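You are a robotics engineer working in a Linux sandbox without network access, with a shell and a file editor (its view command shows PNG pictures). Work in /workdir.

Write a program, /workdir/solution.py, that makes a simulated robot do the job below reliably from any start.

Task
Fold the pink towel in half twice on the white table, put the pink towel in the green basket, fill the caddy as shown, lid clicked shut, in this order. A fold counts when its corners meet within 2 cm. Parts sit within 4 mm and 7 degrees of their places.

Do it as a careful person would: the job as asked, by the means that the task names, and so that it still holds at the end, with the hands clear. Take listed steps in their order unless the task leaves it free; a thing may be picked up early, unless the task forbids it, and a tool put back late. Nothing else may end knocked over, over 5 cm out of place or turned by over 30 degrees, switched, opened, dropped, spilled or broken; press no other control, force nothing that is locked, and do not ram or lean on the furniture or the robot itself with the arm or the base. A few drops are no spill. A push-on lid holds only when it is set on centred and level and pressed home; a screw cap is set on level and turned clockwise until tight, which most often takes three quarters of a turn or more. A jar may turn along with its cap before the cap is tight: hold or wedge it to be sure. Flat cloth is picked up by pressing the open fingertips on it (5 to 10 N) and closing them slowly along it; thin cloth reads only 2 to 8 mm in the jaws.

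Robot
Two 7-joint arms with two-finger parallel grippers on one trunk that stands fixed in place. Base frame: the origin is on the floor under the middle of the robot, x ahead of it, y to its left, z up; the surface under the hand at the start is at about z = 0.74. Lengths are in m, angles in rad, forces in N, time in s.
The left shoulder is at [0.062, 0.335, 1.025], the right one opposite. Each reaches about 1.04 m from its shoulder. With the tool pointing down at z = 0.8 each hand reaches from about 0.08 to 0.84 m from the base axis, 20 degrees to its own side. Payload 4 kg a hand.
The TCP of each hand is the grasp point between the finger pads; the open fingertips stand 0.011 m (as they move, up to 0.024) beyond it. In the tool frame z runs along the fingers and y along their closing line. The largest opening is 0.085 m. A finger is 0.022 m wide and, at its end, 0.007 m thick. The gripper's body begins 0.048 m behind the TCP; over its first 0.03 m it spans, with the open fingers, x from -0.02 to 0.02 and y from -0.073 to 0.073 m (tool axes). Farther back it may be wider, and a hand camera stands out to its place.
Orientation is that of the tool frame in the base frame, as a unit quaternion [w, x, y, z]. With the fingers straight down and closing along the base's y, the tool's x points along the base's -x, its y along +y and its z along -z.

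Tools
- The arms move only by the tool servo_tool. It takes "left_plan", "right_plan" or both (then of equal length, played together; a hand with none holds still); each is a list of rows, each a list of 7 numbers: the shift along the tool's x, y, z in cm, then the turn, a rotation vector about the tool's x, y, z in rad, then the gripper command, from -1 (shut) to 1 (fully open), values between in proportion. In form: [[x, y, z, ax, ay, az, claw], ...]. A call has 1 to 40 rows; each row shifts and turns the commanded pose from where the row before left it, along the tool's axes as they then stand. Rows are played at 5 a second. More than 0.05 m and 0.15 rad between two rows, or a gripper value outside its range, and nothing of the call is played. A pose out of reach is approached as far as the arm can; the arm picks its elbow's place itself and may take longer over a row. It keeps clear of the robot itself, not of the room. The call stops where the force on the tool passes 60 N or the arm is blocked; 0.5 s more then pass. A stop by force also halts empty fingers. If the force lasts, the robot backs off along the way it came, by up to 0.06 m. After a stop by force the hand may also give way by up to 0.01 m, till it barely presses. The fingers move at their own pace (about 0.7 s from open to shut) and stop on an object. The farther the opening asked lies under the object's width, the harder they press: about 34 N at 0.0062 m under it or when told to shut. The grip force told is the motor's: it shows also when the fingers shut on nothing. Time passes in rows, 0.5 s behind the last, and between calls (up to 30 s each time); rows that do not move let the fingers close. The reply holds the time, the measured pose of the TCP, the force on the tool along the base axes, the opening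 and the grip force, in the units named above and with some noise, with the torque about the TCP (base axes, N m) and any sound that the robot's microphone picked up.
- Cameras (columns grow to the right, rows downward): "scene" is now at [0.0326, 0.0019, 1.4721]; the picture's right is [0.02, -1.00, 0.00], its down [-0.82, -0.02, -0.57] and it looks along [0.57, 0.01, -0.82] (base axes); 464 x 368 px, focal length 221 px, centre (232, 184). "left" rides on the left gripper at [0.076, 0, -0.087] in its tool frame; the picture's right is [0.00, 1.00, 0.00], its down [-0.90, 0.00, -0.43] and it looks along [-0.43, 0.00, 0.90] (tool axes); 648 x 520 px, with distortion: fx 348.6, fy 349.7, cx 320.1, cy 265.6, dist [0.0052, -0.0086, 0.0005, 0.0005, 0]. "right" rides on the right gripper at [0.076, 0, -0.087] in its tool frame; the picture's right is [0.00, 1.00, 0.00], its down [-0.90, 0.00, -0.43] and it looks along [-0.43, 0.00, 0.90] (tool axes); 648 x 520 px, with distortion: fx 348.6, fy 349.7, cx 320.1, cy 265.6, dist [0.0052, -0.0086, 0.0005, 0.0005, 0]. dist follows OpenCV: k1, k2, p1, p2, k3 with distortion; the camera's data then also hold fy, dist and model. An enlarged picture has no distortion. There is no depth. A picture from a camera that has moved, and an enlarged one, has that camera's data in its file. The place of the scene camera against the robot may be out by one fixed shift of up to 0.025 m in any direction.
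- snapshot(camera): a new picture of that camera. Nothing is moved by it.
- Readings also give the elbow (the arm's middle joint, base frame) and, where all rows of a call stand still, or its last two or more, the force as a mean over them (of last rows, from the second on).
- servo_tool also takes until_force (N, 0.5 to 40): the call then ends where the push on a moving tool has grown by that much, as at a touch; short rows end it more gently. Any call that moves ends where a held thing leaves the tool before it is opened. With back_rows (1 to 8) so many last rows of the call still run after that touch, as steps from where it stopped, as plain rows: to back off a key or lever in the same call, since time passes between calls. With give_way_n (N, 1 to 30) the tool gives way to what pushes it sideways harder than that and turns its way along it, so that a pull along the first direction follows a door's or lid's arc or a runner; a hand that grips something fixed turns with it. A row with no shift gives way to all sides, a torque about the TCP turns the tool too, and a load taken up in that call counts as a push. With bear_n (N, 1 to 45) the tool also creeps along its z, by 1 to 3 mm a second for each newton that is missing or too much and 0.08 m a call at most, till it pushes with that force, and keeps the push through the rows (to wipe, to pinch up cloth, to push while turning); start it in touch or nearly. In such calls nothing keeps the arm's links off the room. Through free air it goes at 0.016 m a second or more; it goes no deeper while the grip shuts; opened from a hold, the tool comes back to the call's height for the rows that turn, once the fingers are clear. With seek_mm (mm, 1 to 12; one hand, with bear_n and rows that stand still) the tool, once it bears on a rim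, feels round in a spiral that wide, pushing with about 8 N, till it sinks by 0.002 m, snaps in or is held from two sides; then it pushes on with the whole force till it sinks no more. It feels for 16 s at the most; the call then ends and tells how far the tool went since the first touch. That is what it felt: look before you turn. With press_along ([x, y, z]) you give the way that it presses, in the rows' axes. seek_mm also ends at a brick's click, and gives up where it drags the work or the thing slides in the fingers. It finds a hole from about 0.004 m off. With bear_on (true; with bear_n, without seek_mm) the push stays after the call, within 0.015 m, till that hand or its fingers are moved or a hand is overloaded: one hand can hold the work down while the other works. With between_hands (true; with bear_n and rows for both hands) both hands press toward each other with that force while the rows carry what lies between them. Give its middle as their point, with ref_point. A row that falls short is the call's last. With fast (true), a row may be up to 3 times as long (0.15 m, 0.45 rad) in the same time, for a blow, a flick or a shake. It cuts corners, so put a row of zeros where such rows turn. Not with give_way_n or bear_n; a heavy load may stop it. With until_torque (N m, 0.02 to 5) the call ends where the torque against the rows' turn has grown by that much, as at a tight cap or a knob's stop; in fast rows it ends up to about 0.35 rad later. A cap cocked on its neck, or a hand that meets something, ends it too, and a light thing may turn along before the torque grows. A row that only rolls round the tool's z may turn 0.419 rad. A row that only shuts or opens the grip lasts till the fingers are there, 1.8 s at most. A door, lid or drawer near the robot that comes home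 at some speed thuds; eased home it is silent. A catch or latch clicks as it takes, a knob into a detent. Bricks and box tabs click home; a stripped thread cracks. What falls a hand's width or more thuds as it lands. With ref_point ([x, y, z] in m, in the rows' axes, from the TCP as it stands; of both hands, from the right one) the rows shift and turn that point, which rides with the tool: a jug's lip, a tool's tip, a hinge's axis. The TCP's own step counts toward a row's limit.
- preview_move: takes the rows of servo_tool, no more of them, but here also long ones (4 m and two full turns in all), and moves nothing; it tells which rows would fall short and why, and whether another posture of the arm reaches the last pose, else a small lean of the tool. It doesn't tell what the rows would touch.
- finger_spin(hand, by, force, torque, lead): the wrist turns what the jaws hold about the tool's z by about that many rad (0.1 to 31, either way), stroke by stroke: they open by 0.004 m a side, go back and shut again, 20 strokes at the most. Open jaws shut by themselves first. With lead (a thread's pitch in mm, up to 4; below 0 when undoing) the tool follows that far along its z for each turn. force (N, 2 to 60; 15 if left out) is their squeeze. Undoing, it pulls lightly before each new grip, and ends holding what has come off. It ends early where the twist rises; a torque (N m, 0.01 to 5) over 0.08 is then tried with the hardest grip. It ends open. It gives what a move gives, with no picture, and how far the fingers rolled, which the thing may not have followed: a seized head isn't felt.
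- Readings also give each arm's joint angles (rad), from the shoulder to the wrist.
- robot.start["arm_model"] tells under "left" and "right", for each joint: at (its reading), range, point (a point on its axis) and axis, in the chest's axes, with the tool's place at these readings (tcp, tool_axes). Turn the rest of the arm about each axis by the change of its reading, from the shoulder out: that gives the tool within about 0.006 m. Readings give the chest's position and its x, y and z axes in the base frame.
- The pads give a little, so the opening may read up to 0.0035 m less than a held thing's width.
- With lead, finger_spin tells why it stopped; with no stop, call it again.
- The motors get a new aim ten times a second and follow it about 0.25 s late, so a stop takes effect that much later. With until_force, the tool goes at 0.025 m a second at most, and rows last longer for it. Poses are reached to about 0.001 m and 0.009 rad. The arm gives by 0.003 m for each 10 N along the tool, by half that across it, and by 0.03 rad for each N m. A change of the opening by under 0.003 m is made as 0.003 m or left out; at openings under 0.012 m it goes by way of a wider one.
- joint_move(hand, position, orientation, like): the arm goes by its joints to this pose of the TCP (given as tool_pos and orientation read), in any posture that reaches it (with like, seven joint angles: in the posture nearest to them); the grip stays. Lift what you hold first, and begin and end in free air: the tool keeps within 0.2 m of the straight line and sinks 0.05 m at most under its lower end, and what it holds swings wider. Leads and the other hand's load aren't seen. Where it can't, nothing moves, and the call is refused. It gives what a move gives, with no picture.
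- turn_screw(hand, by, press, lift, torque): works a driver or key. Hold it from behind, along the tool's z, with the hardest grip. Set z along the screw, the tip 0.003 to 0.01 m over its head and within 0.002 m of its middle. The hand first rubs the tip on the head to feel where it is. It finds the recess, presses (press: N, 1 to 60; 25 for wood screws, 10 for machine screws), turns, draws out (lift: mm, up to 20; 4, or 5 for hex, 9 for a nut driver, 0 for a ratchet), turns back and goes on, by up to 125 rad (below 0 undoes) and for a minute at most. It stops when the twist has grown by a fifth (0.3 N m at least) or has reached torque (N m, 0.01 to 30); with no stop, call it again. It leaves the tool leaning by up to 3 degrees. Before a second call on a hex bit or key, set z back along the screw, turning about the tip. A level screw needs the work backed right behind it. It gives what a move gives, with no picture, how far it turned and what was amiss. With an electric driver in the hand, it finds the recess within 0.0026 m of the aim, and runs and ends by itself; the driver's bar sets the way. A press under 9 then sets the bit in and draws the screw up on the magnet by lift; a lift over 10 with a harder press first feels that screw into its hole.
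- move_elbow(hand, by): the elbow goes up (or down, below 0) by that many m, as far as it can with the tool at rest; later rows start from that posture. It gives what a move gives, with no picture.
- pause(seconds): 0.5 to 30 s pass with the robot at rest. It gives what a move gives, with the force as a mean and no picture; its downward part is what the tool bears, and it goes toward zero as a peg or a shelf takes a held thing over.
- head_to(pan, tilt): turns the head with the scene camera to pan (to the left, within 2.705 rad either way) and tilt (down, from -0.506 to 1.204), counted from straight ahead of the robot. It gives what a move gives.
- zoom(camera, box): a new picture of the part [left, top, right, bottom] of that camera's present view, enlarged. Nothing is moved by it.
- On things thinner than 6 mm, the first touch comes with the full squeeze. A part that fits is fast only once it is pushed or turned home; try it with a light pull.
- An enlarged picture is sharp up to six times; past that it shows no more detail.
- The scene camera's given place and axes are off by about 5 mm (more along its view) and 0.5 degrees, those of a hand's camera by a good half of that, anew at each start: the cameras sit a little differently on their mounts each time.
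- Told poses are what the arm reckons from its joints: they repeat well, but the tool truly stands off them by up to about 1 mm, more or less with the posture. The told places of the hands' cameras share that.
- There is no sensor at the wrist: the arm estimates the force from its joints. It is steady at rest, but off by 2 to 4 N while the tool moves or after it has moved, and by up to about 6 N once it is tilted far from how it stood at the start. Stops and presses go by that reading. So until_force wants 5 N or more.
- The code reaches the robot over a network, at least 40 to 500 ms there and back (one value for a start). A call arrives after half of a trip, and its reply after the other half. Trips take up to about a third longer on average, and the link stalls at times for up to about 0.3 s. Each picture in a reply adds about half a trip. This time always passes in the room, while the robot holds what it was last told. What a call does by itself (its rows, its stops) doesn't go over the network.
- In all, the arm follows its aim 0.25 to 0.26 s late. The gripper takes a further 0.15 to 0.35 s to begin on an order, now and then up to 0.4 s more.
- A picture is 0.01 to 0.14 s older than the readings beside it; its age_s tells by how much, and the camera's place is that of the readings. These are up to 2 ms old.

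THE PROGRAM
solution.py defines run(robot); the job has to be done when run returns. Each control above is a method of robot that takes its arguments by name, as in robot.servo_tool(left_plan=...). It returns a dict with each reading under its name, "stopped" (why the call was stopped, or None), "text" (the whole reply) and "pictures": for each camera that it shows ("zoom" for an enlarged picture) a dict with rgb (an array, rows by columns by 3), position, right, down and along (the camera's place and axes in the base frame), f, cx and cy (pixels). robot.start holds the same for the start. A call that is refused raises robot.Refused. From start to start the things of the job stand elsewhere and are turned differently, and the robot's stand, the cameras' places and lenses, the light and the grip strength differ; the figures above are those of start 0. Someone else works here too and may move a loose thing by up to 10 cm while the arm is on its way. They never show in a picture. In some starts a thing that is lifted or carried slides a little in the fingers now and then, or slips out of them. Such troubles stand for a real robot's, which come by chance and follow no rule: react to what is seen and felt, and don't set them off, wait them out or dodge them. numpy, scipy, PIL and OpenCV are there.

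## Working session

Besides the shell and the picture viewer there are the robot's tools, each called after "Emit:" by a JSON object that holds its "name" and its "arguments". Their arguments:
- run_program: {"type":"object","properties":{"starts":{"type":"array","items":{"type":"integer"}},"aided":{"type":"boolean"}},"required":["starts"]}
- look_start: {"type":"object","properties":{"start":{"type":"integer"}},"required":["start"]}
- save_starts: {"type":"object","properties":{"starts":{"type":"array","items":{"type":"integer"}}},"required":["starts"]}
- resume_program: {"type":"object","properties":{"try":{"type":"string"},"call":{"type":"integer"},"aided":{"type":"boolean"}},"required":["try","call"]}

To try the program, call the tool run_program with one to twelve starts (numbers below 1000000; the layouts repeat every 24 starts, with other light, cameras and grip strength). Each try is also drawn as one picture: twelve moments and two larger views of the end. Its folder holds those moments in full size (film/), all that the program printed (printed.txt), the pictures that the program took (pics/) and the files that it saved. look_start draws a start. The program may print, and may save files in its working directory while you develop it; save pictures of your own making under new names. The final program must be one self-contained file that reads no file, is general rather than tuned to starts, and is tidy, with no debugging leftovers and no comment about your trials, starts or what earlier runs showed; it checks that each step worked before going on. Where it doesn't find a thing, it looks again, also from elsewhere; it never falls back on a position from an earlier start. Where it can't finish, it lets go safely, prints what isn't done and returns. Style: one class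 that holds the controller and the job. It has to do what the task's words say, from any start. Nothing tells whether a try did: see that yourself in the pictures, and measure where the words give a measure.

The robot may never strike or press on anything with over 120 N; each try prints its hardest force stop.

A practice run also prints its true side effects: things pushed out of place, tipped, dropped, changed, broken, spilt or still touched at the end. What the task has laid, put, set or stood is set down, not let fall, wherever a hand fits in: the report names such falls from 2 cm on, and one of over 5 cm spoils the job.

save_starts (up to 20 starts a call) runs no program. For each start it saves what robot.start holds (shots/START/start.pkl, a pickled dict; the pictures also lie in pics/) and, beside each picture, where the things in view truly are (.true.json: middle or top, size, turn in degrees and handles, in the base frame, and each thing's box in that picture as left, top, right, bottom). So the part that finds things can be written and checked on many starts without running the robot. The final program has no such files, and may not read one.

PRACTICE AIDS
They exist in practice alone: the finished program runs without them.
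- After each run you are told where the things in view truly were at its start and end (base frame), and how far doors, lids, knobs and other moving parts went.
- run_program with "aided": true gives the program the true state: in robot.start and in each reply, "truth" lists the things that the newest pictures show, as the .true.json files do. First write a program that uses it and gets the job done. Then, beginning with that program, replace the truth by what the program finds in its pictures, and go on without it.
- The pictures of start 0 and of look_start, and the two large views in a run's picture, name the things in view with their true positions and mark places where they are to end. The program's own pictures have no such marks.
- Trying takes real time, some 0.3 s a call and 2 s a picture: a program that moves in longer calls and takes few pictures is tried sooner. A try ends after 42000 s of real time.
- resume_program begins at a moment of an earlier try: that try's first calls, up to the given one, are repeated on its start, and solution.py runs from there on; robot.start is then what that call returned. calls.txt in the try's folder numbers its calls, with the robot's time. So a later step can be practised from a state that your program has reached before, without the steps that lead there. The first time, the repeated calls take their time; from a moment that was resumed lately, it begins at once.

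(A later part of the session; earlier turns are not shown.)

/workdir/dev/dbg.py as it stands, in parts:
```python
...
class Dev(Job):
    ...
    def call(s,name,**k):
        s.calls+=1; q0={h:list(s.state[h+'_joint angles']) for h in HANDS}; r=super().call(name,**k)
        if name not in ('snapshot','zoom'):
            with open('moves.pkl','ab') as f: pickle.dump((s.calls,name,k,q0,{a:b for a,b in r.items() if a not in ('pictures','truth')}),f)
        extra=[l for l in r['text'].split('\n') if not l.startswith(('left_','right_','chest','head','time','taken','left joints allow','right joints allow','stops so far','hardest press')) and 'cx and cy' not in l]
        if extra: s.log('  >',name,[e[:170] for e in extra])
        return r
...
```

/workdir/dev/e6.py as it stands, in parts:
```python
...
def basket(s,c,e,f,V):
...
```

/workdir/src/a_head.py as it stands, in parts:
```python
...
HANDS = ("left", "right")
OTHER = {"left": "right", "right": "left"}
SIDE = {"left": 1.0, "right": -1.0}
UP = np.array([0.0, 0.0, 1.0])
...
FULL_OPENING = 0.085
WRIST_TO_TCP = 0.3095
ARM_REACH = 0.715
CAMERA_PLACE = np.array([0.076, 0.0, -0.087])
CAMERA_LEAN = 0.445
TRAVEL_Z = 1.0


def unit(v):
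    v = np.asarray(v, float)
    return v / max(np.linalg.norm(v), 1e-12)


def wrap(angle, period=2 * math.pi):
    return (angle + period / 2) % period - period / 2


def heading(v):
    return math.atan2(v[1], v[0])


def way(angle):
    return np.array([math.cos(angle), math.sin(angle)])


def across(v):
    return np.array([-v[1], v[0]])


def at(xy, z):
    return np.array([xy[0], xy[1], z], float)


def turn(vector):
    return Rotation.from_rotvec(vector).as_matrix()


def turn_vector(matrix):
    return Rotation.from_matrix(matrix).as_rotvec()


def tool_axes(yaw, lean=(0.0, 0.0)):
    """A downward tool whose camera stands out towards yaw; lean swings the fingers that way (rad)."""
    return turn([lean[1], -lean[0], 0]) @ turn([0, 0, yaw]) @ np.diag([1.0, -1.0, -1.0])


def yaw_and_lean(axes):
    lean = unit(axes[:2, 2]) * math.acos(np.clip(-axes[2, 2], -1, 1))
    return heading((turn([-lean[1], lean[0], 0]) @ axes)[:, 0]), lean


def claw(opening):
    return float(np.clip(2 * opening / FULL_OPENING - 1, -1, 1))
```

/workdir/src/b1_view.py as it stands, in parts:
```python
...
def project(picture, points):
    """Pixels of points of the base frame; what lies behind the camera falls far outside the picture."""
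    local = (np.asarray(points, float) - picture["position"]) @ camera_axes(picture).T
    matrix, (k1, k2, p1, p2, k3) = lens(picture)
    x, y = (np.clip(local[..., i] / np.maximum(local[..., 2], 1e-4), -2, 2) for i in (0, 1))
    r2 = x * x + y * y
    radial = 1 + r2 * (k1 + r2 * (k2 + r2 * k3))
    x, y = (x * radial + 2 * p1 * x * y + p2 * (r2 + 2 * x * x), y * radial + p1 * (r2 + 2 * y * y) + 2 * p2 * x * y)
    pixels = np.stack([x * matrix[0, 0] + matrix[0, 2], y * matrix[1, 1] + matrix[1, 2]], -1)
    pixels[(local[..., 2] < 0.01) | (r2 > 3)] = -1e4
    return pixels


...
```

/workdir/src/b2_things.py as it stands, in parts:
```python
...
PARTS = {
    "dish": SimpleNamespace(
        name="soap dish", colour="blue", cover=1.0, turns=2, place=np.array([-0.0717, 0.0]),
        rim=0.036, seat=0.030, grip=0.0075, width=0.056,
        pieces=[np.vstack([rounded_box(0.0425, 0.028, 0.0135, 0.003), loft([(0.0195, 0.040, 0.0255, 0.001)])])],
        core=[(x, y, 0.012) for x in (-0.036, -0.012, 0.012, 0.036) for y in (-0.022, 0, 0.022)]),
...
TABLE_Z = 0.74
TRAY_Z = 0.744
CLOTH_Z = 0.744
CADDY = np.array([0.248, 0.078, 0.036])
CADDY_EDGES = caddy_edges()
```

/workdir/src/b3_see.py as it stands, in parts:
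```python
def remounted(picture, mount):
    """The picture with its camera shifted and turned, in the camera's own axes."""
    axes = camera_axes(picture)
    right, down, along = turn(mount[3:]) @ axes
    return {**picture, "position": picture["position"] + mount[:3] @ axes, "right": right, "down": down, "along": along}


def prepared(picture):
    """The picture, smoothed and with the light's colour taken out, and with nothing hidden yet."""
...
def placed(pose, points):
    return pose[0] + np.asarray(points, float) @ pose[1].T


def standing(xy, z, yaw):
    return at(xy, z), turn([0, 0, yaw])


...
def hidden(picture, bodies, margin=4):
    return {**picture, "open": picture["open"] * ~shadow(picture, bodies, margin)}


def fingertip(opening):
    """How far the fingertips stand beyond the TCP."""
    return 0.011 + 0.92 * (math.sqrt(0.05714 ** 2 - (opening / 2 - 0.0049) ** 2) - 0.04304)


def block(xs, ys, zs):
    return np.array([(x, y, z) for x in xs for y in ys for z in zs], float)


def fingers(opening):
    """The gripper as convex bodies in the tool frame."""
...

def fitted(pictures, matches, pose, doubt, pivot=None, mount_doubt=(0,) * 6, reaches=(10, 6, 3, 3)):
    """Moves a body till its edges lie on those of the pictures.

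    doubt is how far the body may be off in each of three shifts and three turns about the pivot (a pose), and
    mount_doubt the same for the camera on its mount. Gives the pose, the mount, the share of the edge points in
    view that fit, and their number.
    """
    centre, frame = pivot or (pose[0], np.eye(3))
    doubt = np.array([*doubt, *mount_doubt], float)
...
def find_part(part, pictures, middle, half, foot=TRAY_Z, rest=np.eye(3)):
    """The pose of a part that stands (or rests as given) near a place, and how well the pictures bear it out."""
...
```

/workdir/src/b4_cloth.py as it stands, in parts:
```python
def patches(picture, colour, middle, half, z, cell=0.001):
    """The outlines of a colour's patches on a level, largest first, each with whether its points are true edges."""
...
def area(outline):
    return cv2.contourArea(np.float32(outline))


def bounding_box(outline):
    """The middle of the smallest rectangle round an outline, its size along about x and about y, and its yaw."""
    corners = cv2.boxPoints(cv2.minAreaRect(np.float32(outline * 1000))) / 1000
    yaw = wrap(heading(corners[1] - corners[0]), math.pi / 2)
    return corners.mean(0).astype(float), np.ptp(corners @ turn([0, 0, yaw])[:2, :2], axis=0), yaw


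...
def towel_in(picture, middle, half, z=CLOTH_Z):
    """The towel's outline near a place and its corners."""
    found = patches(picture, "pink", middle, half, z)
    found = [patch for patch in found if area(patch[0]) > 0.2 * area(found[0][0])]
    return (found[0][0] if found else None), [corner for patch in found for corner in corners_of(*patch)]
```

View /workdir/tmp/m.png

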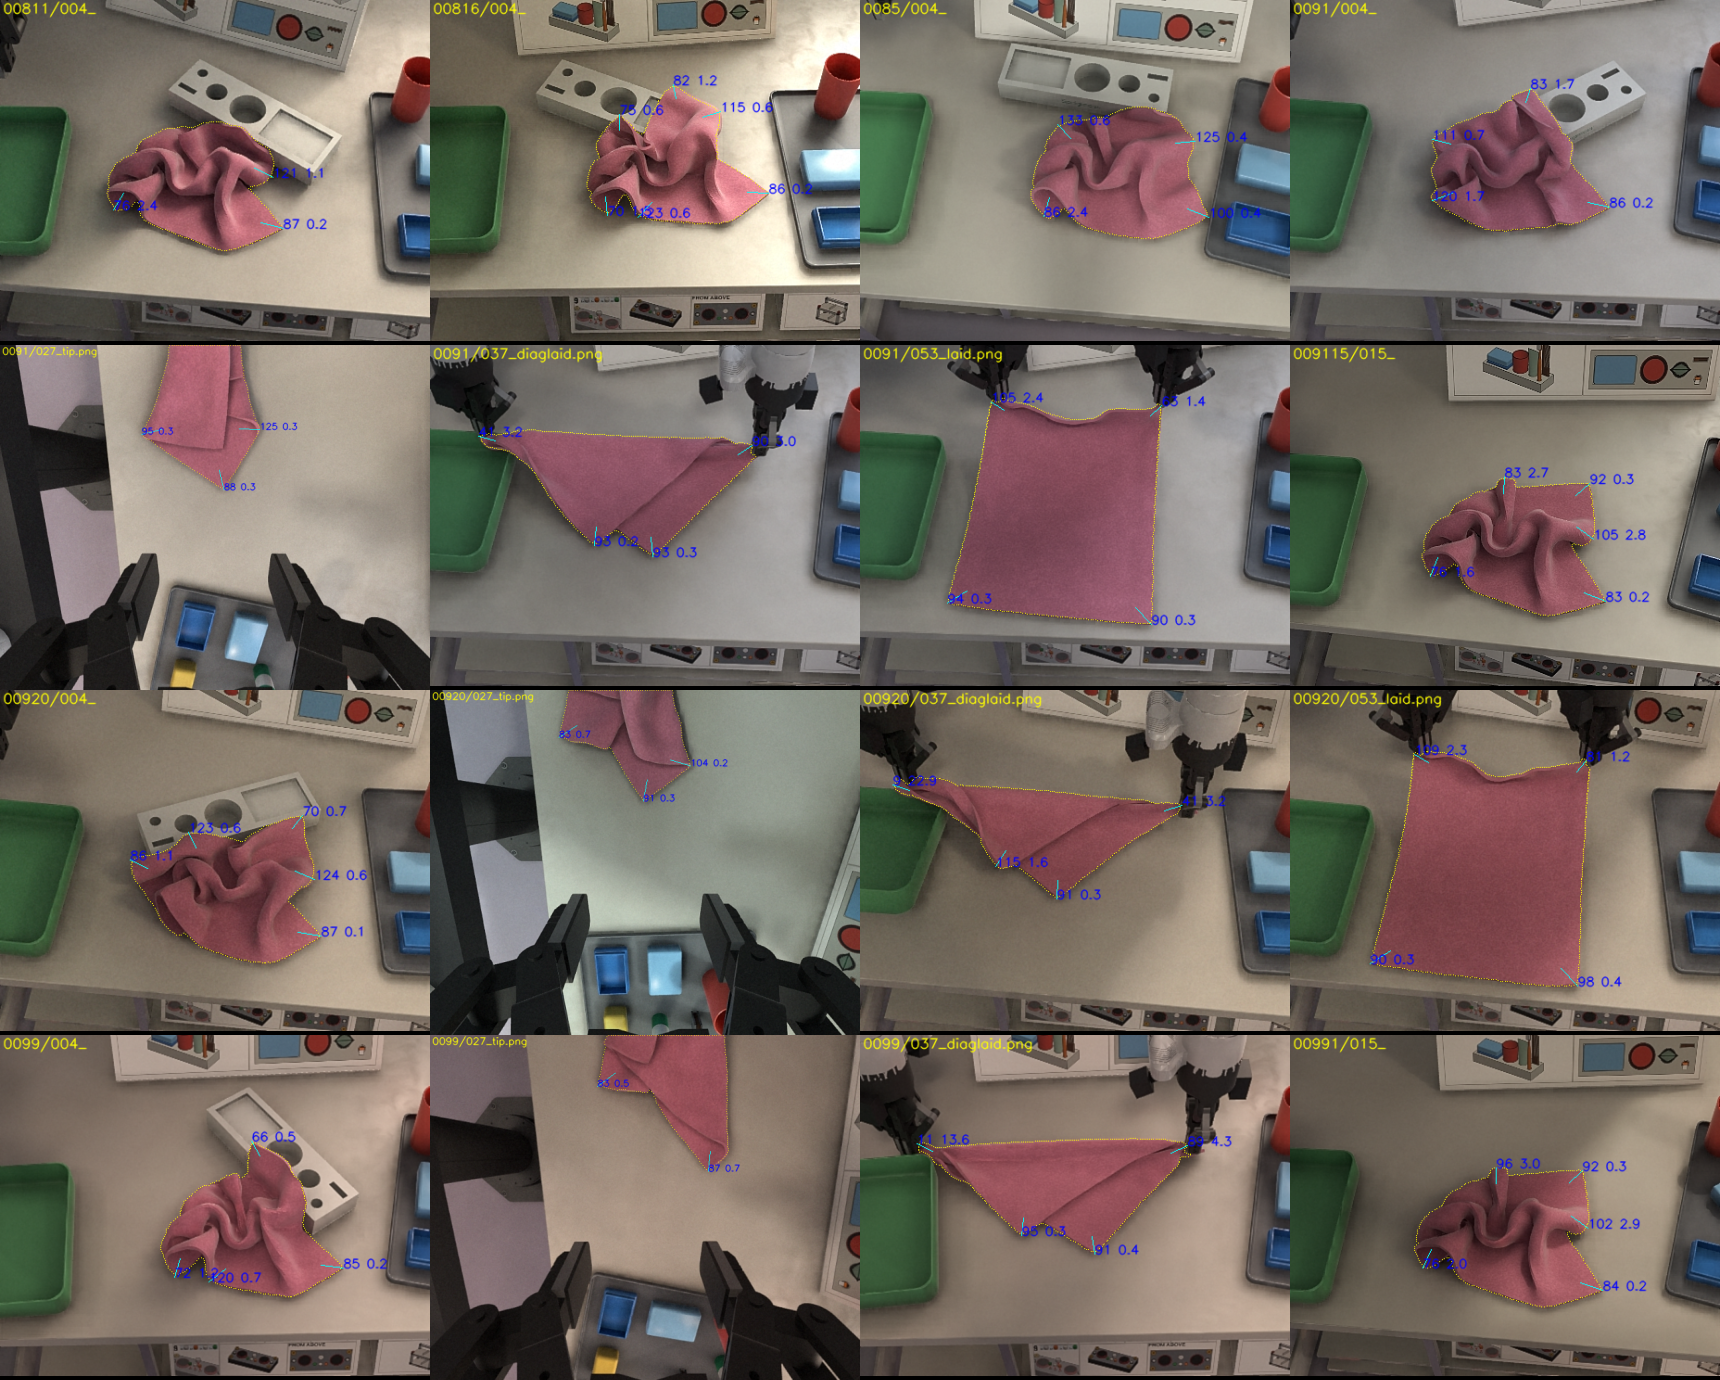

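```bash
cd /workdir && python3 - <<'EOF'
import re
s=open('src/a_head.py').read()
s=s.replace('''ARM_REACH = 0.715
CAMERA_PLACE = np.array([0.076, 0.0, -0.087])
CAMERA_LEAN = 0.445
TRAVEL_Z = 1.0
''','''UPPER_ARM = 0.4208
FOREARM = 0.3143
WRIST_SPAN = (0.25, 0.715)
WRIST_BEND = 1.98
WRIST_ROLL = 2.85
CAMERA_PLACE = np.array([0.076, 0.0, -0.087])
TRAVEL_Z = 0.99
''')
open('src/a_head.py','w').write(s)
s=open('src/b2_things.py').read()
s=s.replace('CLOTH_Z = 0.744\n','''TRAY = np.array([0.24, 0.30])
DISH_ON_TRAY = np.array([-0.054, -0.095])
RIM_Z = 0.78
CLOTH_Z = 0.744
TOWEL = np.array([0.34, 0.255])
''')
open('src/b2_things.py','w').write(s)
EOF
cat > src/c_motion.py <<'EOF'
def room(place, axes, opening, points):
    """How far a gripper that comes straight down to a pose stays from points."""
    x, y, z = ((points - place) @ axes).T
    inner, tip = opening / 2, fingertip(opening)
    tiers = [(-0.0115, 0.0115, inner + 0.0145, tip), (-0.014, 0.014, inner + 0.03, tip - 0.04),
             (-0.02, 0.02, inner + 0.04, -0.048), (-0.04, 0.1, 0.04, -0.07), (-0.07, 0.09, 0.05, -0.12)]
    return min(np.maximum.reduce([back - x, x - front, np.abs(y) - side, z - end]).min()
               for back, front, side, end in tiers)


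class Job:
    """The controller of both arms and the job that they do. A step that didn't work raises RuntimeError."""

    def __init__(self, robot):
        self.robot = robot
        self.state = dict(robot.start)
        self.opening = {hand: FULL_OPENING for hand in HANDS}
        self.shoulder = {hand: np.array([0.06, 0.33 * SIDE[hand], self.state["chest position"][2]]) for hand in HANDS}
        self.mount = {hand: np.zeros(6) for hand in HANDS}
        self.scene = prepared(robot.start["pictures"]["scene"])
        self.scene_shift = np.zeros(2)
        self.basket = self.basket_home = self.tray = self.caddy = self.lane = self.caddy_spot = None
        self.loose, self.filled = {}, []
        self.facing = {hand: 0.0 for hand in HANDS}

    # ------------------------------------------------------------------ motion

    def call(self, name, **arguments):
        reply = getattr(self.robot, name)(**arguments)
        self.state.update(reply)
        return reply

    def pose(self, hand):
        w, x, y, z = self.state[hand + "_orientation"]
        return np.array(self.state[hand + "_tool_pos"]), Rotation.from_quat([x, y, z, w]).as_matrix()

    def gap(self, hand):
        return self.state[hand + "_opening"]

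    def tips(self, hand):
        return placed(self.pose(hand), [0, 0, fingertip(self.gap(hand))])

    def posture(self, hand, place, axes):
        """The joint angles that come nearest to a pose with the elbow up, and how far it is out of reach."""
        wrist = place - WRIST_TO_TCP * axes[:, 2] - self.shoulder[hand]
        span, outward = np.linalg.norm(wrist), unit(wrist[:2])
        bend = math.acos(np.clip((span ** 2 - UPPER_ARM ** 2 - FOREARM ** 2) / (2 * UPPER_ARM * FOREARM), -1, 1))
        lift = math.acos(wrist[2] / span) - math.atan2(FOREARM * math.sin(bend), UPPER_ARM + FOREARM * math.cos(bend))
        forearm = at(outward * math.sin(lift + bend), math.cos(lift + bend))
        yaw, lean = yaw_and_lean(axes)
        angles = [-SIDE[hand] * heading(wrist), lift, 0.0, bend, 0.0, math.pi - lift - bend - lean @ outward,
                  -SIDE[hand] * wrap(yaw - heading(wrist))]
        return angles, max(span - WRIST_SPAN[1], WRIST_SPAN[0] - span,
                           0.2 * (math.acos(forearm @ axes[:, 2]) - WRIST_BEND))

    def roll(self, hand, place, axes):
        """How far the last joint is from the middle of its range in a pose."""
        return -SIDE[hand] * self.posture(hand, place, axes)[0][6]

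    def reaching(self, hand, tips, yaw, lean=(0.0, 0.0), opening=0.0, along=None):
        """A waypoint with the fingertips at a place, leant no more than the arm needs to get there."""
        along = unit((tips - self.shoulder[hand])[:2]) if along is None else along
        options = []
        for extra in sorted(np.arange(-0.8, 0.81, 0.025), key=abs):
            axes = tool_axes(yaw, lean + extra * along)
            place = tips - fingertip(opening) * axes[:, 2]
            options.append((self.posture(hand, place, axes)[1], (place, axes, opening)))
            if options[-1][0] <= 0:
                break
        return min(options, key=lambda option: option[0])[1]

    def leg(self, hand, start, goal, roll):
        """Poses between two poses, as a function of 0..1, turning the way that the wrist allows."""
        (yaw0, lean0), (yaw1, lean1) = yaw_and_lean(start[1]), yaw_and_lean(goal[1])
        swing = wrap(yaw1 - yaw0)
        end_roll = roll + swing + wrap(self.roll(hand, *goal) - self.roll(hand, *start) - swing)
        if abs(end_roll) > math.pi and abs(swing) > 0.5:
            swing -= math.copysign(2 * math.pi, end_roll)
            end_roll = wrap(end_roll)

        def between(s):
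            return (start[0] + s * (goal[0] - start[0]), tool_axes(yaw0 + s * swing, lean0 + s * (lean1 - lean0)))

        return between, math.hypot(swing, np.linalg.norm(lean1 - lean0)), end_roll

    def follow(self, paths, step=0.04, rest=0, **options):
        """Leads the hands through their waypoints (place, axes, opening; None keeps a value); tells of a stop."""
        plans = {hand: [] for hand in paths}
        now = {hand: (*self.pose(hand), self.opening[hand]) for hand in paths}
        roll = {hand: -SIDE[hand] * self.state[hand + "_joint angles"][6] for hand in paths}
        for waypoints in zip(*paths.values()):
            legs, count = {}, 1
            for hand, waypoint in zip(paths, waypoints):
                goal = [old if new is None else new for old, new in zip(now[hand], waypoint)]
                between, angle, roll[hand] = self.leg(hand, now[hand][:2], goal[:2], roll[hand])
                count = max(count, math.ceil(np.linalg.norm(goal[0] - now[hand][0]) / step), math.ceil(angle / 0.14))
                legs[hand] = between, now[hand][2], goal[2]
                now[hand] = goal
            for hand, (between, first, last) in legs.items():
                for i in range(count):
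                    (place, axes), (next_place, next_axes) = between(i / count), between((i + 1) / count)
                    plans[hand].append([*(100 * axes.T @ (next_place - place)), *turn_vector(axes.T @ next_axes),
                                        claw(first + (last - first) * (i + 1) / count)])
        for plan in plans.values():
            plan += [[0.0] * 6 + plan[-1][6:]] * rest
        for first in range(0, len(next(iter(plans.values()))), 40):
            part = {hand: np.array(plan[first:first + 40]).tolist() for hand, plan in plans.items()}
            reply = self.call("servo_tool", **{hand + "_plan": plan for hand, plan in part.items()}, **options)
            for hand, plan in part.items():
                self.opening[hand] = (plan[-1][6] + 1) / 2 * FULL_OPENING
            short = any(np.linalg.norm(self.pose(hand)[0] - now[hand][0]) > 0.008 for hand in paths)
            if reply["stopped"] or "out of reach" in reply["text"]:
                break
        if "left" in paths:
            self.tuck_elbow("left")
        return reply["stopped"] or ("a hand fell short" if short else None)

    def tuck_elbow(self, hand):
        """Brings an elbow that has wandered outward back up."""
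        wrist = placed(self.pose(hand), [0, 0, -WRIST_TO_TCP]) - self.shoulder[hand]
        elbow = np.array(self.state[hand + "_elbow"]) - self.shoulder[hand]
        if SIDE[hand] * elbow[:2] @ across(unit(wrist[:2])) > 0.04 and SIDE[hand] * elbow[1] > 0.01:
            self.call("move_elbow", hand=hand, by=0.05)

    def move(self, hand, place=None, axes=None, opening=None, **options):
        return self.follow({hand: [(place, axes, opening)]}, **options)

    def shift(self, hand, by, **options):
        return self.move(hand, self.pose(hand)[0] + by, **options)

    def rise(self, *hands):
        """Takes the hands straight up to the height at which they travel."""
        if any(self.tips(hand)[2] < TRAVEL_Z - 0.02 for hand in hands):
            self.follow({hand: [self.reaching(hand, at(self.tips(hand), max(self.tips(hand)[2], TRAVEL_Z)),
                                              *yaw_and_lean(self.pose(hand)[1]), self.opening[hand])]
                         for hand in hands}, step=0.048)

    def swing(self, hand, place, axes, opening=None):
        """Takes an empty hand up and by its joints over a pose, which also puts its elbow up."""
        self.rise(hand)
        tips = place + fingertip(self.opening[hand]) * axes[:, 2]
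        place, axes, _ = self.reaching(hand, at(tips, max(tips[2], TRAVEL_Z)), *yaw_and_lean(axes), self.opening[hand])
        x, y, z, w = Rotation.from_matrix(axes).as_quat()
        try:
            self.call("joint_move", hand=hand, position=place.tolist(), orientation=[float(v) for v in (w, x, y, z)],
                      like=[float(v) for v in self.posture(hand, place, axes)[0]])
        except self.robot.Refused:
            self.move(hand, place, axes)
        if opening is not None and abs(opening - self.opening[hand]) > 0.001:
            self.move(hand, opening=opening)

    def park(self, *hands):
        """Takes empty hands out of the scene camera's view of the table's middle."""
        self.rise(*hands)
        for hand in hands:
            aside = -0.33 if hand == "right" else 0.3 if self.basket is None else np.clip(self.basket[0][1], 0.25, 0.5)
            if np.linalg.norm(self.pose(hand)[0] - [0.38, aside, 1.08]) > 0.02:
                self.swing(hand, np.array([0.38, aside, 1.08]), tool_axes(0))

EOF
cat > src/d_look.py <<'EOF'
    # ------------------------------------------------------------------ looking

    def picture(self, hand):
        """A new picture of a hand's camera, in which the fingers count as hiding."""
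        picture = prepared(remounted(self.call("snapshot", camera=hand)["pictures"][hand], self.mount[hand]))
        return hidden(picture, [placed(self.pose(hand), body) for body in fingers(self.gap(hand))], 5)

    def look(self, hand, target, distance, yaw, pitch=0.25):
        """A picture of a place from above, which shows it just over the fingers."""
        axes = tool_axes(yaw, pitch * way(yaw))
        tips = target - axes @ (CAMERA_PLACE + distance * np.array([-0.3, 0, 0.954]) - [0, 0, fingertip(FULL_OPENING)])
        place, axes, opening = self.reaching(hand, tips, yaw, pitch * way(yaw), FULL_OPENING)
        self.swing(hand, place, axes, opening)
        if np.linalg.norm(place - self.pose(hand)[0]) > 0.01:
            self.move(hand, place, axes)
        return self.picture(hand)

    def turn_head(self, target):
        sight = at(target, TABLE_Z) - self.scene["position"]
        self.call("head_to", pan=heading(sight), tilt=min(math.atan2(-sight[2], np.linalg.norm(sight[:2])), 1.2))
        self.scene = prepared(self.call("snapshot", camera="scene")["pictures"]["scene"])

    def overview(self, middle, half):
        """An enlarged picture of the scene camera round a place on the table."""
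        target = at(middle - self.scene_shift, TABLE_Z)
        size = np.array(self.scene["open"].shape[::-1])
        reach = size * min(self.scene["f"] * half / np.linalg.norm(target - self.scene["position"]) / size[1], 0.5)
        centre = np.clip(project(self.scene, [target])[0], reach, size - reach)
        zoom = self.call("zoom", camera="scene", box=[*map(float, centre - reach), *map(float, centre + reach)])
        picture = prepared(zoom["pictures"]["zoom"])
        return {**picture, "position": picture["position"] + at(self.scene_shift, 0)}

    def sight(self, colour, middle, half, least):
        """About where the largest patch of a colour lies; the head turns further till it sees one."""
        for aside in (0.0, 0.3, -0.3):
            self.turn_head(middle + [0, aside])
            found = patches(self.scene, colour, middle, half, TABLE_Z + 0.02, 0.003)
            if found and area(found[0][0]) > least:
                return bounding_box(found[0][0])[0]
        raise RuntimeError(f"nothing {colour} is to be seen on the table")

    def find_basket(self, near):
        """Notes the middle, size and yaw of the basket's rim."""
        for yaw in (0.0, -0.7, 0.7, 0.0):
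            found = patches(self.look("left", at(near, RIM_Z), 0.4, yaw), "green", near, 0.3, RIM_Z, 0.002)
            if found:
                near, size, _ = self.basket = bounding_box(found[0][0])
                if size.min() > 0.19 and found[0][1].mean() > 0.8:
                    return
        raise RuntimeError("the green basket is not to be found")

    def find_parts(self, keys, near, half):
        """Notes where parts stand near a place, looking from more sides while one is missing."""
        pictures, missing = [], list(keys)
        for yaws in ((0.0, 1.2), (-1.2,), (0.6,)):
            pictures += [self.look("right", at(near, TRAY_Z + 0.03), 0.4, yaw) for yaw in yaws]
            for key in list(missing):
                pose, belief = find_part(PARTS[key], pictures, near, half)
                if belief > 0.25:
                    self.loose[key] = pose
                    missing.remove(key)
            if not missing:
                break
        return missing

    def survey(self):
        """Finds the basket, the tray and the parts, and the lane between them in which the towel is folded."""
        self.park(*HANDS)
        near = self.sight("green", np.array([0.5, 0.25]), (0.3, 0.6), 0.01)
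        dish = self.sight("blue", near - [0.04, 0.6], (0.15, 0.4), 0.002)
        self.find_basket(near)
        self.basket_home = self.basket[0]
        if "dish" in self.find_parts(PARTS, dish + [0.095, -0.02], (0.17, 0.24)):
            raise RuntimeError("the soap dish is not to be found")
        yaw = wrap(heading(self.loose["dish"][1][:, 0]) + math.pi / 2, math.pi) - math.pi / 2
        self.tray = standing(placed(standing(self.loose["dish"][0], 0, yaw), at(-DISH_ON_TRAY, 0)), TABLE_Z, yaw)
        self.mark_lane()
        self.caddy_spot = np.array([max(self.lane.front + 0.06, 0.4), self.tray[0][1] - 0.34])
        self.turn_head(self.lane.middle)

    def mark_lane(self):
        middle, size, yaw = self.basket
        rim = placed(standing(middle, 0, yaw), block((-size[0] / 2, size[0] / 2), [-size[1] / 2], [0]))
        edge = placed(self.tray, block([-TRAY[0] / 2], (-TRAY[1] / 2, TRAY[1] / 6), [0]))
        left, right = rim[:, 1].min(), edge[:, 1].max()
        front = max(middle[0] - size[0] / 2, 0.29)
        self.lane = SimpleNamespace(left=left, right=right, front=front,
                                    middle=np.array([front + 0.15, max(left - 0.17, (left + right) / 2)]))

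EOF
cat > src/e_towel.py <<'EOF'
    # ------------------------------------------------------------------ the towel

    def in_lane(self, ahead, aside=0.0):
        return np.array([self.lane.front + ahead, self.lane.middle[1] + aside])

    def see_towel(self, z=CLOTH_Z):
        """The towel's outline and corners in the scene camera's view; it looks further afield if need be."""
        for half in (0.26, 0.5):
            outline, corners = towel_in(self.overview(self.lane.middle, half), self.lane.middle, half + 0.06, z)
            if outline is not None and area(outline) > 0.008:
                return outline, corners
        raise RuntimeError("the towel is not to be seen")

    def cloth_pose(self, hand, tips, inward, lean=0.15):
        """A waypoint of a hand that holds a corner, from which the cloth runs towards the heading inward."""
        return self.reaching(hand, tips, inward + self.facing[hand], lean * way(inward))

    def edge_poses(self, middle, z, span, inward=0.0, splay=(math.pi / 4,) * 2):
        """Waypoints of both hands with an edge between them, from which the cloth runs towards the heading inward."""
        return {hand: self.cloth_pose(hand, at(middle + SIDE[hand] * span / 2 * across(way(inward)), z),
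                                      inward - SIDE[hand] * angle) for hand, angle in zip(HANDS, splay)}

    def carry(self, waypoints, step=0.035):
        """Leads the hands that hold the towel through waypoints, each given by hand, and checks their hold."""
        stop = self.follow({hand: [waypoint[hand] for waypoint in waypoints] for hand in waypoints[0]}, step)
        if any(self.gap(hand) < HELD_GAP for hand in waypoints[0]):
            raise RuntimeError("the towel slipped")
        if stop and "left the tool" not in stop:
            raise RuntimeError(f"the towel could not be carried: {stop}")
        if stop:
            self.carry(waypoints[-1:], step)

    def let_go(self, *hands):
        self.follow({hand: [(self.pose(hand)[0] + 0.002 * UP, None, max(0.04, self.gap(hand) + 0.03))]
                     for hand in hands}, rest=2)
        self.follow({hand: [(self.pose(hand)[0] + 0.06 * UP, None, None)] for hand in hands}, step=0.025)

    def astride(self, hand, corner, grab, height):
        """A waypoint with the open fingers on both sides of a corner, and where their tips are to meet the table."""
        lean = grab.leans[hand] * corner.inward
        yaw = heading(corner.inward) + self.facing[hand]
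        axes = self.reaching(hand, at(corner.tip + grab.bite * corner.inward, TABLE_Z), yaw, lean, grab.width,
                             corner.inward)[1]
        tilt = axes[:2, 2] @ corner.inward
        tips = at(corner.tip + (grab.bite + 0.03 * max(tilt, 0)) * corner.inward, grab.depth + 0.011 * abs(tilt))
        if height:
            return self.reaching(hand, tips + height * UP, *yaw_and_lean(axes), grab.width)
        return tips - fingertip(grab.width) * axes[:, 2], axes, grab.width

    def seen_anew(self, hand, corner, z):
        """The corner as the hand's own camera shows it."""
        def unlike(other):
            return np.linalg.norm(other.tip - corner.tip) + 0.05 * np.linalg.norm(other.inward - corner.inward)

        found = towel_in(self.picture(hand), corner.tip, 0.17, z)[1]
        if not found or min(map(unlike, found)) > 0.13:
            raise RuntimeError("the towel's corner is gone")
        return min(found, key=unlike)

    def gather(self, hands, width):
        """Shuts the fingers slowly along the table; two hands draw together by what they gather of their edge."""
        starts = {hand: self.pose(hand) for hand in hands}
        openings = [*np.arange(width - 0.005, 0.011, -0.005), 0.0, 0.0, 0.0]
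        paths = {hand: [] for hand in hands}
        for hand, (place, axes) in starts.items():
            closer = 0.008 * unit((starts[OTHER[hand]][0] - place) * [1, 1, 0]) if len(hands) == 2 else np.zeros(3)
            for lagging, opening in zip([width, width] + openings, openings):
                back = (fingertip(lagging) - fingertip(width)) * axes[:, 2] + 1e-4 * len(paths[hand]) * axes[:, 0]
                paths[hand].append((place - back + closer * (1 - opening / width), None, opening))
        self.follow(paths, rest=2)

    def take_corners(self, corners, grab, look=True):
        """Takes a corner of the towel in each of the given hands; gives the corners as the hands saw them."""
        for hand, corner in corners.items():
            place, axes, _ = self.astride(hand, corner, grab, 0.09)
            apart = 0.06 * unit(corner.tip - corners[OTHER[hand]].tip) if len(corners) == 2 else np.zeros(2)
            self.swing(hand, place + at(apart, 0), axes)
        for _ in range(3):
            for _ in range(3):
                self.follow({hand: [self.astride(hand, corner, grab, 0.09)] for hand, corner in corners.items()})
                before = corners
                corners = {hand: self.seen_anew(hand, corner, grab.level) if look else corner
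                           for hand, corner in before.items()}
                if all(np.linalg.norm(corners[hand].tip - before[hand].tip) < 0.03 for hand in corners):
                    break
            self.follow({hand: [self.astride(hand, corner, grab, 0.035)] for hand, corner in corners.items()})
            self.follow({hand: [self.astride(hand, corner, grab, 0)] for hand, corner in corners.items()},
                        step=0.005, until_force=14)
            self.gather(list(corners), grab.width)
            if all(HELD_GAP < self.gap(hand) < 0.03 for hand in corners):
                return corners
            self.let_go(*corners)
            grab = SimpleNamespace(**{**vars(grab), "bite": grab.bite + 0.004, "width": min(grab.width + 0.008, 0.084)})
        raise RuntimeError("the towel's corner could not be gripped")

    def lift_towel(self, hint=None):
        """Hangs the towel from the left hand, by a flat corner if it has one; gives how far from the tip it holds."""
        self.park(*HANDS)
        outline, corners = self.see_towel()

        def doubt(corner):
            nearness = corner.tip[0] - self.lane.front if hint is None else 5 * np.linalg.norm(corner.tip - hint)
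            return corner.flaw / 0.0005 + abs(corner.angle - math.pi / 2) / 0.3 + nearness / 0.15

        corner = min(corners, key=doubt, default=None)
        grab = SimpleNamespace(**vars(GRABS["first"]))
        if corner is None or doubt(corner) > 6:
            return self.lift_anywhere(outline)
        yaw = heading(corner.inward)
        self.facing["left"] = math.pi * (abs(self.roll("left", at(corner.tip, 0.8), tool_axes(yaw))) > math.pi / 2)
        while grab.bite < 0.05 and (corner.tip + grab.bite * corner.inward)[1] < self.lane.right + 0.02:
            grab.bite += 0.005
        seen = self.take_corners({"left": corner}, grab)["left"]
        if np.linalg.norm(seen.tip - corner.tip) < 0.04:
            self.scene_shift += seen.tip - corner.tip
        self.hang_aside(heading(seen.inward), outline.mean(0))
        return grab.bite

    def lift_anywhere(self, outline):
        """Hangs the towel from the left hand by its top layer, so that all folds drop out."""
        spot = SimpleNamespace(tip=outline.mean(0), inward=way(-math.pi / 2))
        self.facing["left"] = 0.0
        self.take_corners({"left": spot}, GRABS["top"], look=False)
        self.hang_aside(-math.pi / 2, spot.tip)

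    def hang_aside(self, inward, middle):
        tips = self.tips("left")
        self.carry([{"left": self.cloth_pose("left", place, angle, 0.0)} for place, angle in (
            (at(tips[:2] + 0.3 * (middle - tips[:2]), 0.87), inward), (at(middle, 1.08), inward),
            (at(self.in_lane(0.08, 0.05), 1.19), -math.pi / 2), (at(self.in_lane(0.08, 0.22), 1.19), -math.pi / 2))],
            0.045)

    def trail_tip(self):
        """Drags the hanging towel over the table, so that its lowest corner trails; gives that corner."""
        self.park("right")
        self.carry([{"left": self.cloth_pose("left", at(self.in_lane(0.12, aside), z), -math.pi / 2, 0.0)}
                    for aside, z in ((-0.08, 1.18), (-0.07, 1.14), (0.25, 0.93))], 0.04)
        outline, corners = self.see_towel()
        hand = self.tips("left")[:2]
        end = outline[np.argmax(np.linalg.norm(outline - hand, axis=1))]
        return min([SimpleNamespace(tip=end + 0.02 * unit(hand - end), inward=unit(hand - end)), *corners],
                   key=lambda corner: np.linalg.norm(corner.tip - end))

    def spread_out(self, bite):
        """From the towel hanging by one corner to the towel lying open, with a short edge towards the robot."""
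        self.facing["right"] = 0.0
        self.take_corners({"right": self.trail_tip()}, GRABS["single"])
        span = np.linalg.norm(TOWEL) - bite - 0.02
        self.carry([self.edge_poses(self.in_lane(ahead, span / 2 - 0.15), z, share * span, splay=(math.pi / 2,) * 2)
                    for ahead, z, share in ((0.11, 0.88, 0.82), (0.08, 0.99, 0.9), (-0.01, 0.975, 1), (0.01, 0.94, 1),
                                            (0.24, 0.8, 1), (0.26, 0.79, 1))])

        def misfit(corner):
            left, right = (np.linalg.norm(self.tips(hand)[:2] - corner.tip) for hand in HANDS)
            return abs(right - TOWEL[1] + 0.025) + abs(left - TOWEL[0] + bite + 0.015)

        corner = min(self.see_towel()[1], key=misfit, default=None)
        if corner is None or misfit(corner) > 0.07:
            raise RuntimeError("the towel did not open into a triangle")
        self.let_go("left")
        self.facing["left"] = 0.0
        self.take_corners({"left": corner}, GRABS["single"])
        self.hang_and_lay(TOWEL[1] - 0.04, (math.pi / 4, 0.45 * math.pi))
        self.carry([self.edge_poses(self.in_lane(0.3), 0.79, TOWEL[1] - 0.04, splay=(math.pi / 4, 0.45 * math.pi))])
        self.let_go(*HANDS)

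    def hang_and_lay(self, span, splay=(math.pi / 4,) * 2):
        """Lifts the towel by the short edge between the hands and lays it down, away from the robot."""
        left, right = (self.tips(hand)[:2] for hand in HANDS)
        middle, inward = (left + right) / 2, heading(left - right) - math.pi / 2
        start = min(np.linalg.norm(left - right), span)
        self.carry([self.edge_poses(middle + 0.02 * way(inward), 0.83, start, inward, splay),
                    self.edge_poses((middle + self.in_lane(0.15)) / 2, 0.96, start, inward / 2, splay)]
                   + [self.edge_poses(self.in_lane(ahead), z, span, 0.0, splay)
                      for ahead, z in ((0.12, 1.09), (-0.025, 1.095), (-0.01, 1.055), (0.285, 0.835))])

    def near_corners(self):
        """The two corners of the short edge that lies towards the robot, by hand."""
        corners = self.see_towel()[1]
        found = {}
        for hand in HANDS:
            square = [corner for corner in corners if abs(corner.angle - math.pi / 2) < 0.35
                      and corner.inward @ way(-SIDE[hand] * math.pi / 4) > 0.8]
            found[hand] = min(square, key=lambda corner: corner.tip[0], default=None)
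        if None in found.values() or abs(np.linalg.norm(found["left"].tip - found["right"].tip) - TOWEL[1]) > 0.02:
            raise RuntimeError("the towel's near edge does not lie flat")
        return found

    def first_fold(self):
        """Lifts the open towel by its near corners, lays it down again and folds these onto the other two."""
        self.rise(*HANDS)
        corners = self.near_corners()
        self.facing = {hand: 0.0 for hand in HANDS}
        seen = self.take_corners(corners, GRABS["single"])
        error = np.mean([seen[hand].tip - corners[hand].tip for hand in HANDS], 0)
        if np.linalg.norm(error) < 0.03:
            self.scene_shift += error
        span = np.linalg.norm(self.tips("left") - self.tips("right"))
        self.hang_and_lay(span)
        for path in (((0.16, 0.85), (0.08, 0.816)), ((FOLD_INSET + 0.015, 0.77), (FOLD_INSET, 0.755))):
            left, right = (corner.tip for corner in self.near_corners().values())
            inward = heading(left - right) - math.pi / 2
            self.carry([self.edge_poses((left + right) / 2 + ahead * way(inward), z, span, inward)
                        for ahead, z in path], 0.025)
        self.let_go(*HANDS)

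    def folded_shape(self, size, z):
        """The middle, size and yaw of the folded towel, which must be a rectangle of about that size."""
        self.park(*HANDS)
        outline, corners = self.see_towel(z)
        box = bounding_box(outline)
        if np.abs(box[1] - size).max() > 0.025 or area(outline) < 0.85 * box[1].prod():
            raise RuntimeError("the fold is not even")
        return box, corners

    def box_corner(self, box, ahead, aside):
        middle, size, yaw = box
        swing = turn([0, 0, yaw])[:2, :2]
        return SimpleNamespace(tip=middle + swing @ (size / 2 * [ahead, aside]), inward=-swing @ unit([ahead, aside]))

    def second_fold(self):
        """Turns the right half of the once folded towel over onto its left half."""
        box, _ = self.folded_shape(TOWEL * [0.5, 1], CLOTH_Z + 0.004)
        self.facing = {"left": math.pi, "right": 0.0}
        self.take_corners({"left": self.box_corner(box, 1, -1), "right": self.box_corner(box, -1, -1)}, GRABS["double"])
        starts = {hand: (self.tips(hand), *yaw_and_lean(self.pose(hand)[1])) for hand in HANDS}
        over, end = across(way(box[2])), box[1][1] - SPRING_LENGTH
        self.carry([{hand: self.reaching(hand, tips + at(along * over, up), yaw, lean)
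                     for hand, (tips, yaw, lean) in starts.items()}
                    for along, up in ((0.012, 0.04), (0.05, 0.075), (0.1, 0.08), (end - 0.04, 0.055),
                                      (end - 0.015, 0.036), (end, 0.032))], 0.02)
        self.follow({hand: [(self.pose(hand)[0] + 0.002 * UP, None, 0.045)] for hand in HANDS}, rest=2)
        self.follow({hand: [self.reaching(hand, self.tips(hand) + at(along * over, up), *starts[hand][1:], 0.045)
                            for along, up in ((0.02, 0.015), (0.03, 0.07))] for hand in HANDS}, step=0.015)

    def fold_towel(self):
        hint, bite = None, self.lift_towel()
        self.move_caddy()
        for attempt in range(4):
            try:
                if attempt:
                    bite = self.lift_anywhere(self.see_towel()[0])
                if bite is None:
                    hint = self.trail_tip().tip
                    self.let_go("left")
                    bite = self.lift_towel(hint) or 0.05
                self.spread_out(bite)
                self.first_fold()
                self.second_fold()
                return self.folded_shape(TOWEL / 2 + [0, 0.01], CLOTH_Z + 0.01)[0]
            except RuntimeError as setback:
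                print("Starting again with the towel:", setback)
                self.let_go(*HANDS)
                self.park(*HANDS)
        raise RuntimeError("the towel is not folded")

    def put_in_basket(self, box):
        """Carries the folded towel by its four corners and lays it into the basket."""
        self.find_basket(self.basket[0])
        middle, _, yaw = self.basket
        self.facing["left"] = 0.0
        corner = self.take_corners({"left": self.box_corner(box, -1, 1)}, GRABS["stack"])["left"]
        tips, inward = self.tips("left")[:2], yaw - math.pi / 4
        end = placed(standing(middle, 0, yaw), [-0.065, 0.05, 0])[:2]
        self.carry([{"left": self.cloth_pose("left", at(place, z), angle, 0.3)} for place, z, angle in (
            (tips + 0.02 * corner.inward, 0.8, heading(corner.inward)), (tips + 0.07 * corner.inward, 0.98, inward),
            (end + 0.17 * way(inward), 0.98, inward), (end + 0.16 * way(inward), 0.93, inward),
            (end + 0.03 * way(inward), 0.8, inward), (end, 0.757, inward))], 0.028)
        self.let_go("left")

EOF
cat >> src/b2_things.py <<'EOF'

# Ways to take a corner of the towel: how far from its tip, with what opening, how deep and how leant the fingers
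# come down, and the height at which its outline lies.
GRABS = {
    "first": SimpleNamespace(bite=0.02, width=0.045, depth=0.7405, level=CLOTH_Z, leans={"left": 0.0}),
    "top": SimpleNamespace(bite=0.0, width=0.05, depth=0.745, level=CLOTH_Z, leans={"left": 0.0}),
    "single": SimpleNamespace(bite=0.016, width=0.058, depth=0.738, level=CLOTH_Z, leans={"left": 0.15, "right": 0.15}),
    "double": SimpleNamespace(bite=0.019, width=0.068, depth=0.738, level=0.747, leans={"left": 0.0, "right": 0.3}),
    "stack": SimpleNamespace(bite=0.024, width=0.08, depth=0.738, level=0.752, leans={"left": 0.3}),
}
HELD_GAP = 0.0013
FOLD_INSET = 0.01
SPRING_LENGTH = 0.058


EOF
sed -i '/^CADDY_EDGES = caddy_edges()$/{n;d}' src/b2_things.py; tail -22 src/b2_things.py | head -12
```

```text
DISH_ON_TRAY = np.array([-0.054, -0.095])
RIM_Z = 0.78
CLOTH_Z = 0.744
TOWEL = np.array([0.34, 0.255])
CADDY = np.array([0.248, 0.078, 0.036])
CADDY_EDGES = caddy_edges()


# Ways to take a corner of the towel: how far from its tip, with what opening, how deep and how leant the fingers
# come down, and the height at which its outline lies.
GRABS = {
    "first": SimpleNamespace(bite=0.02, width=0.045, depth=0.7405, level=CLOTH_Z, leans={"left": 0.0}),
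```

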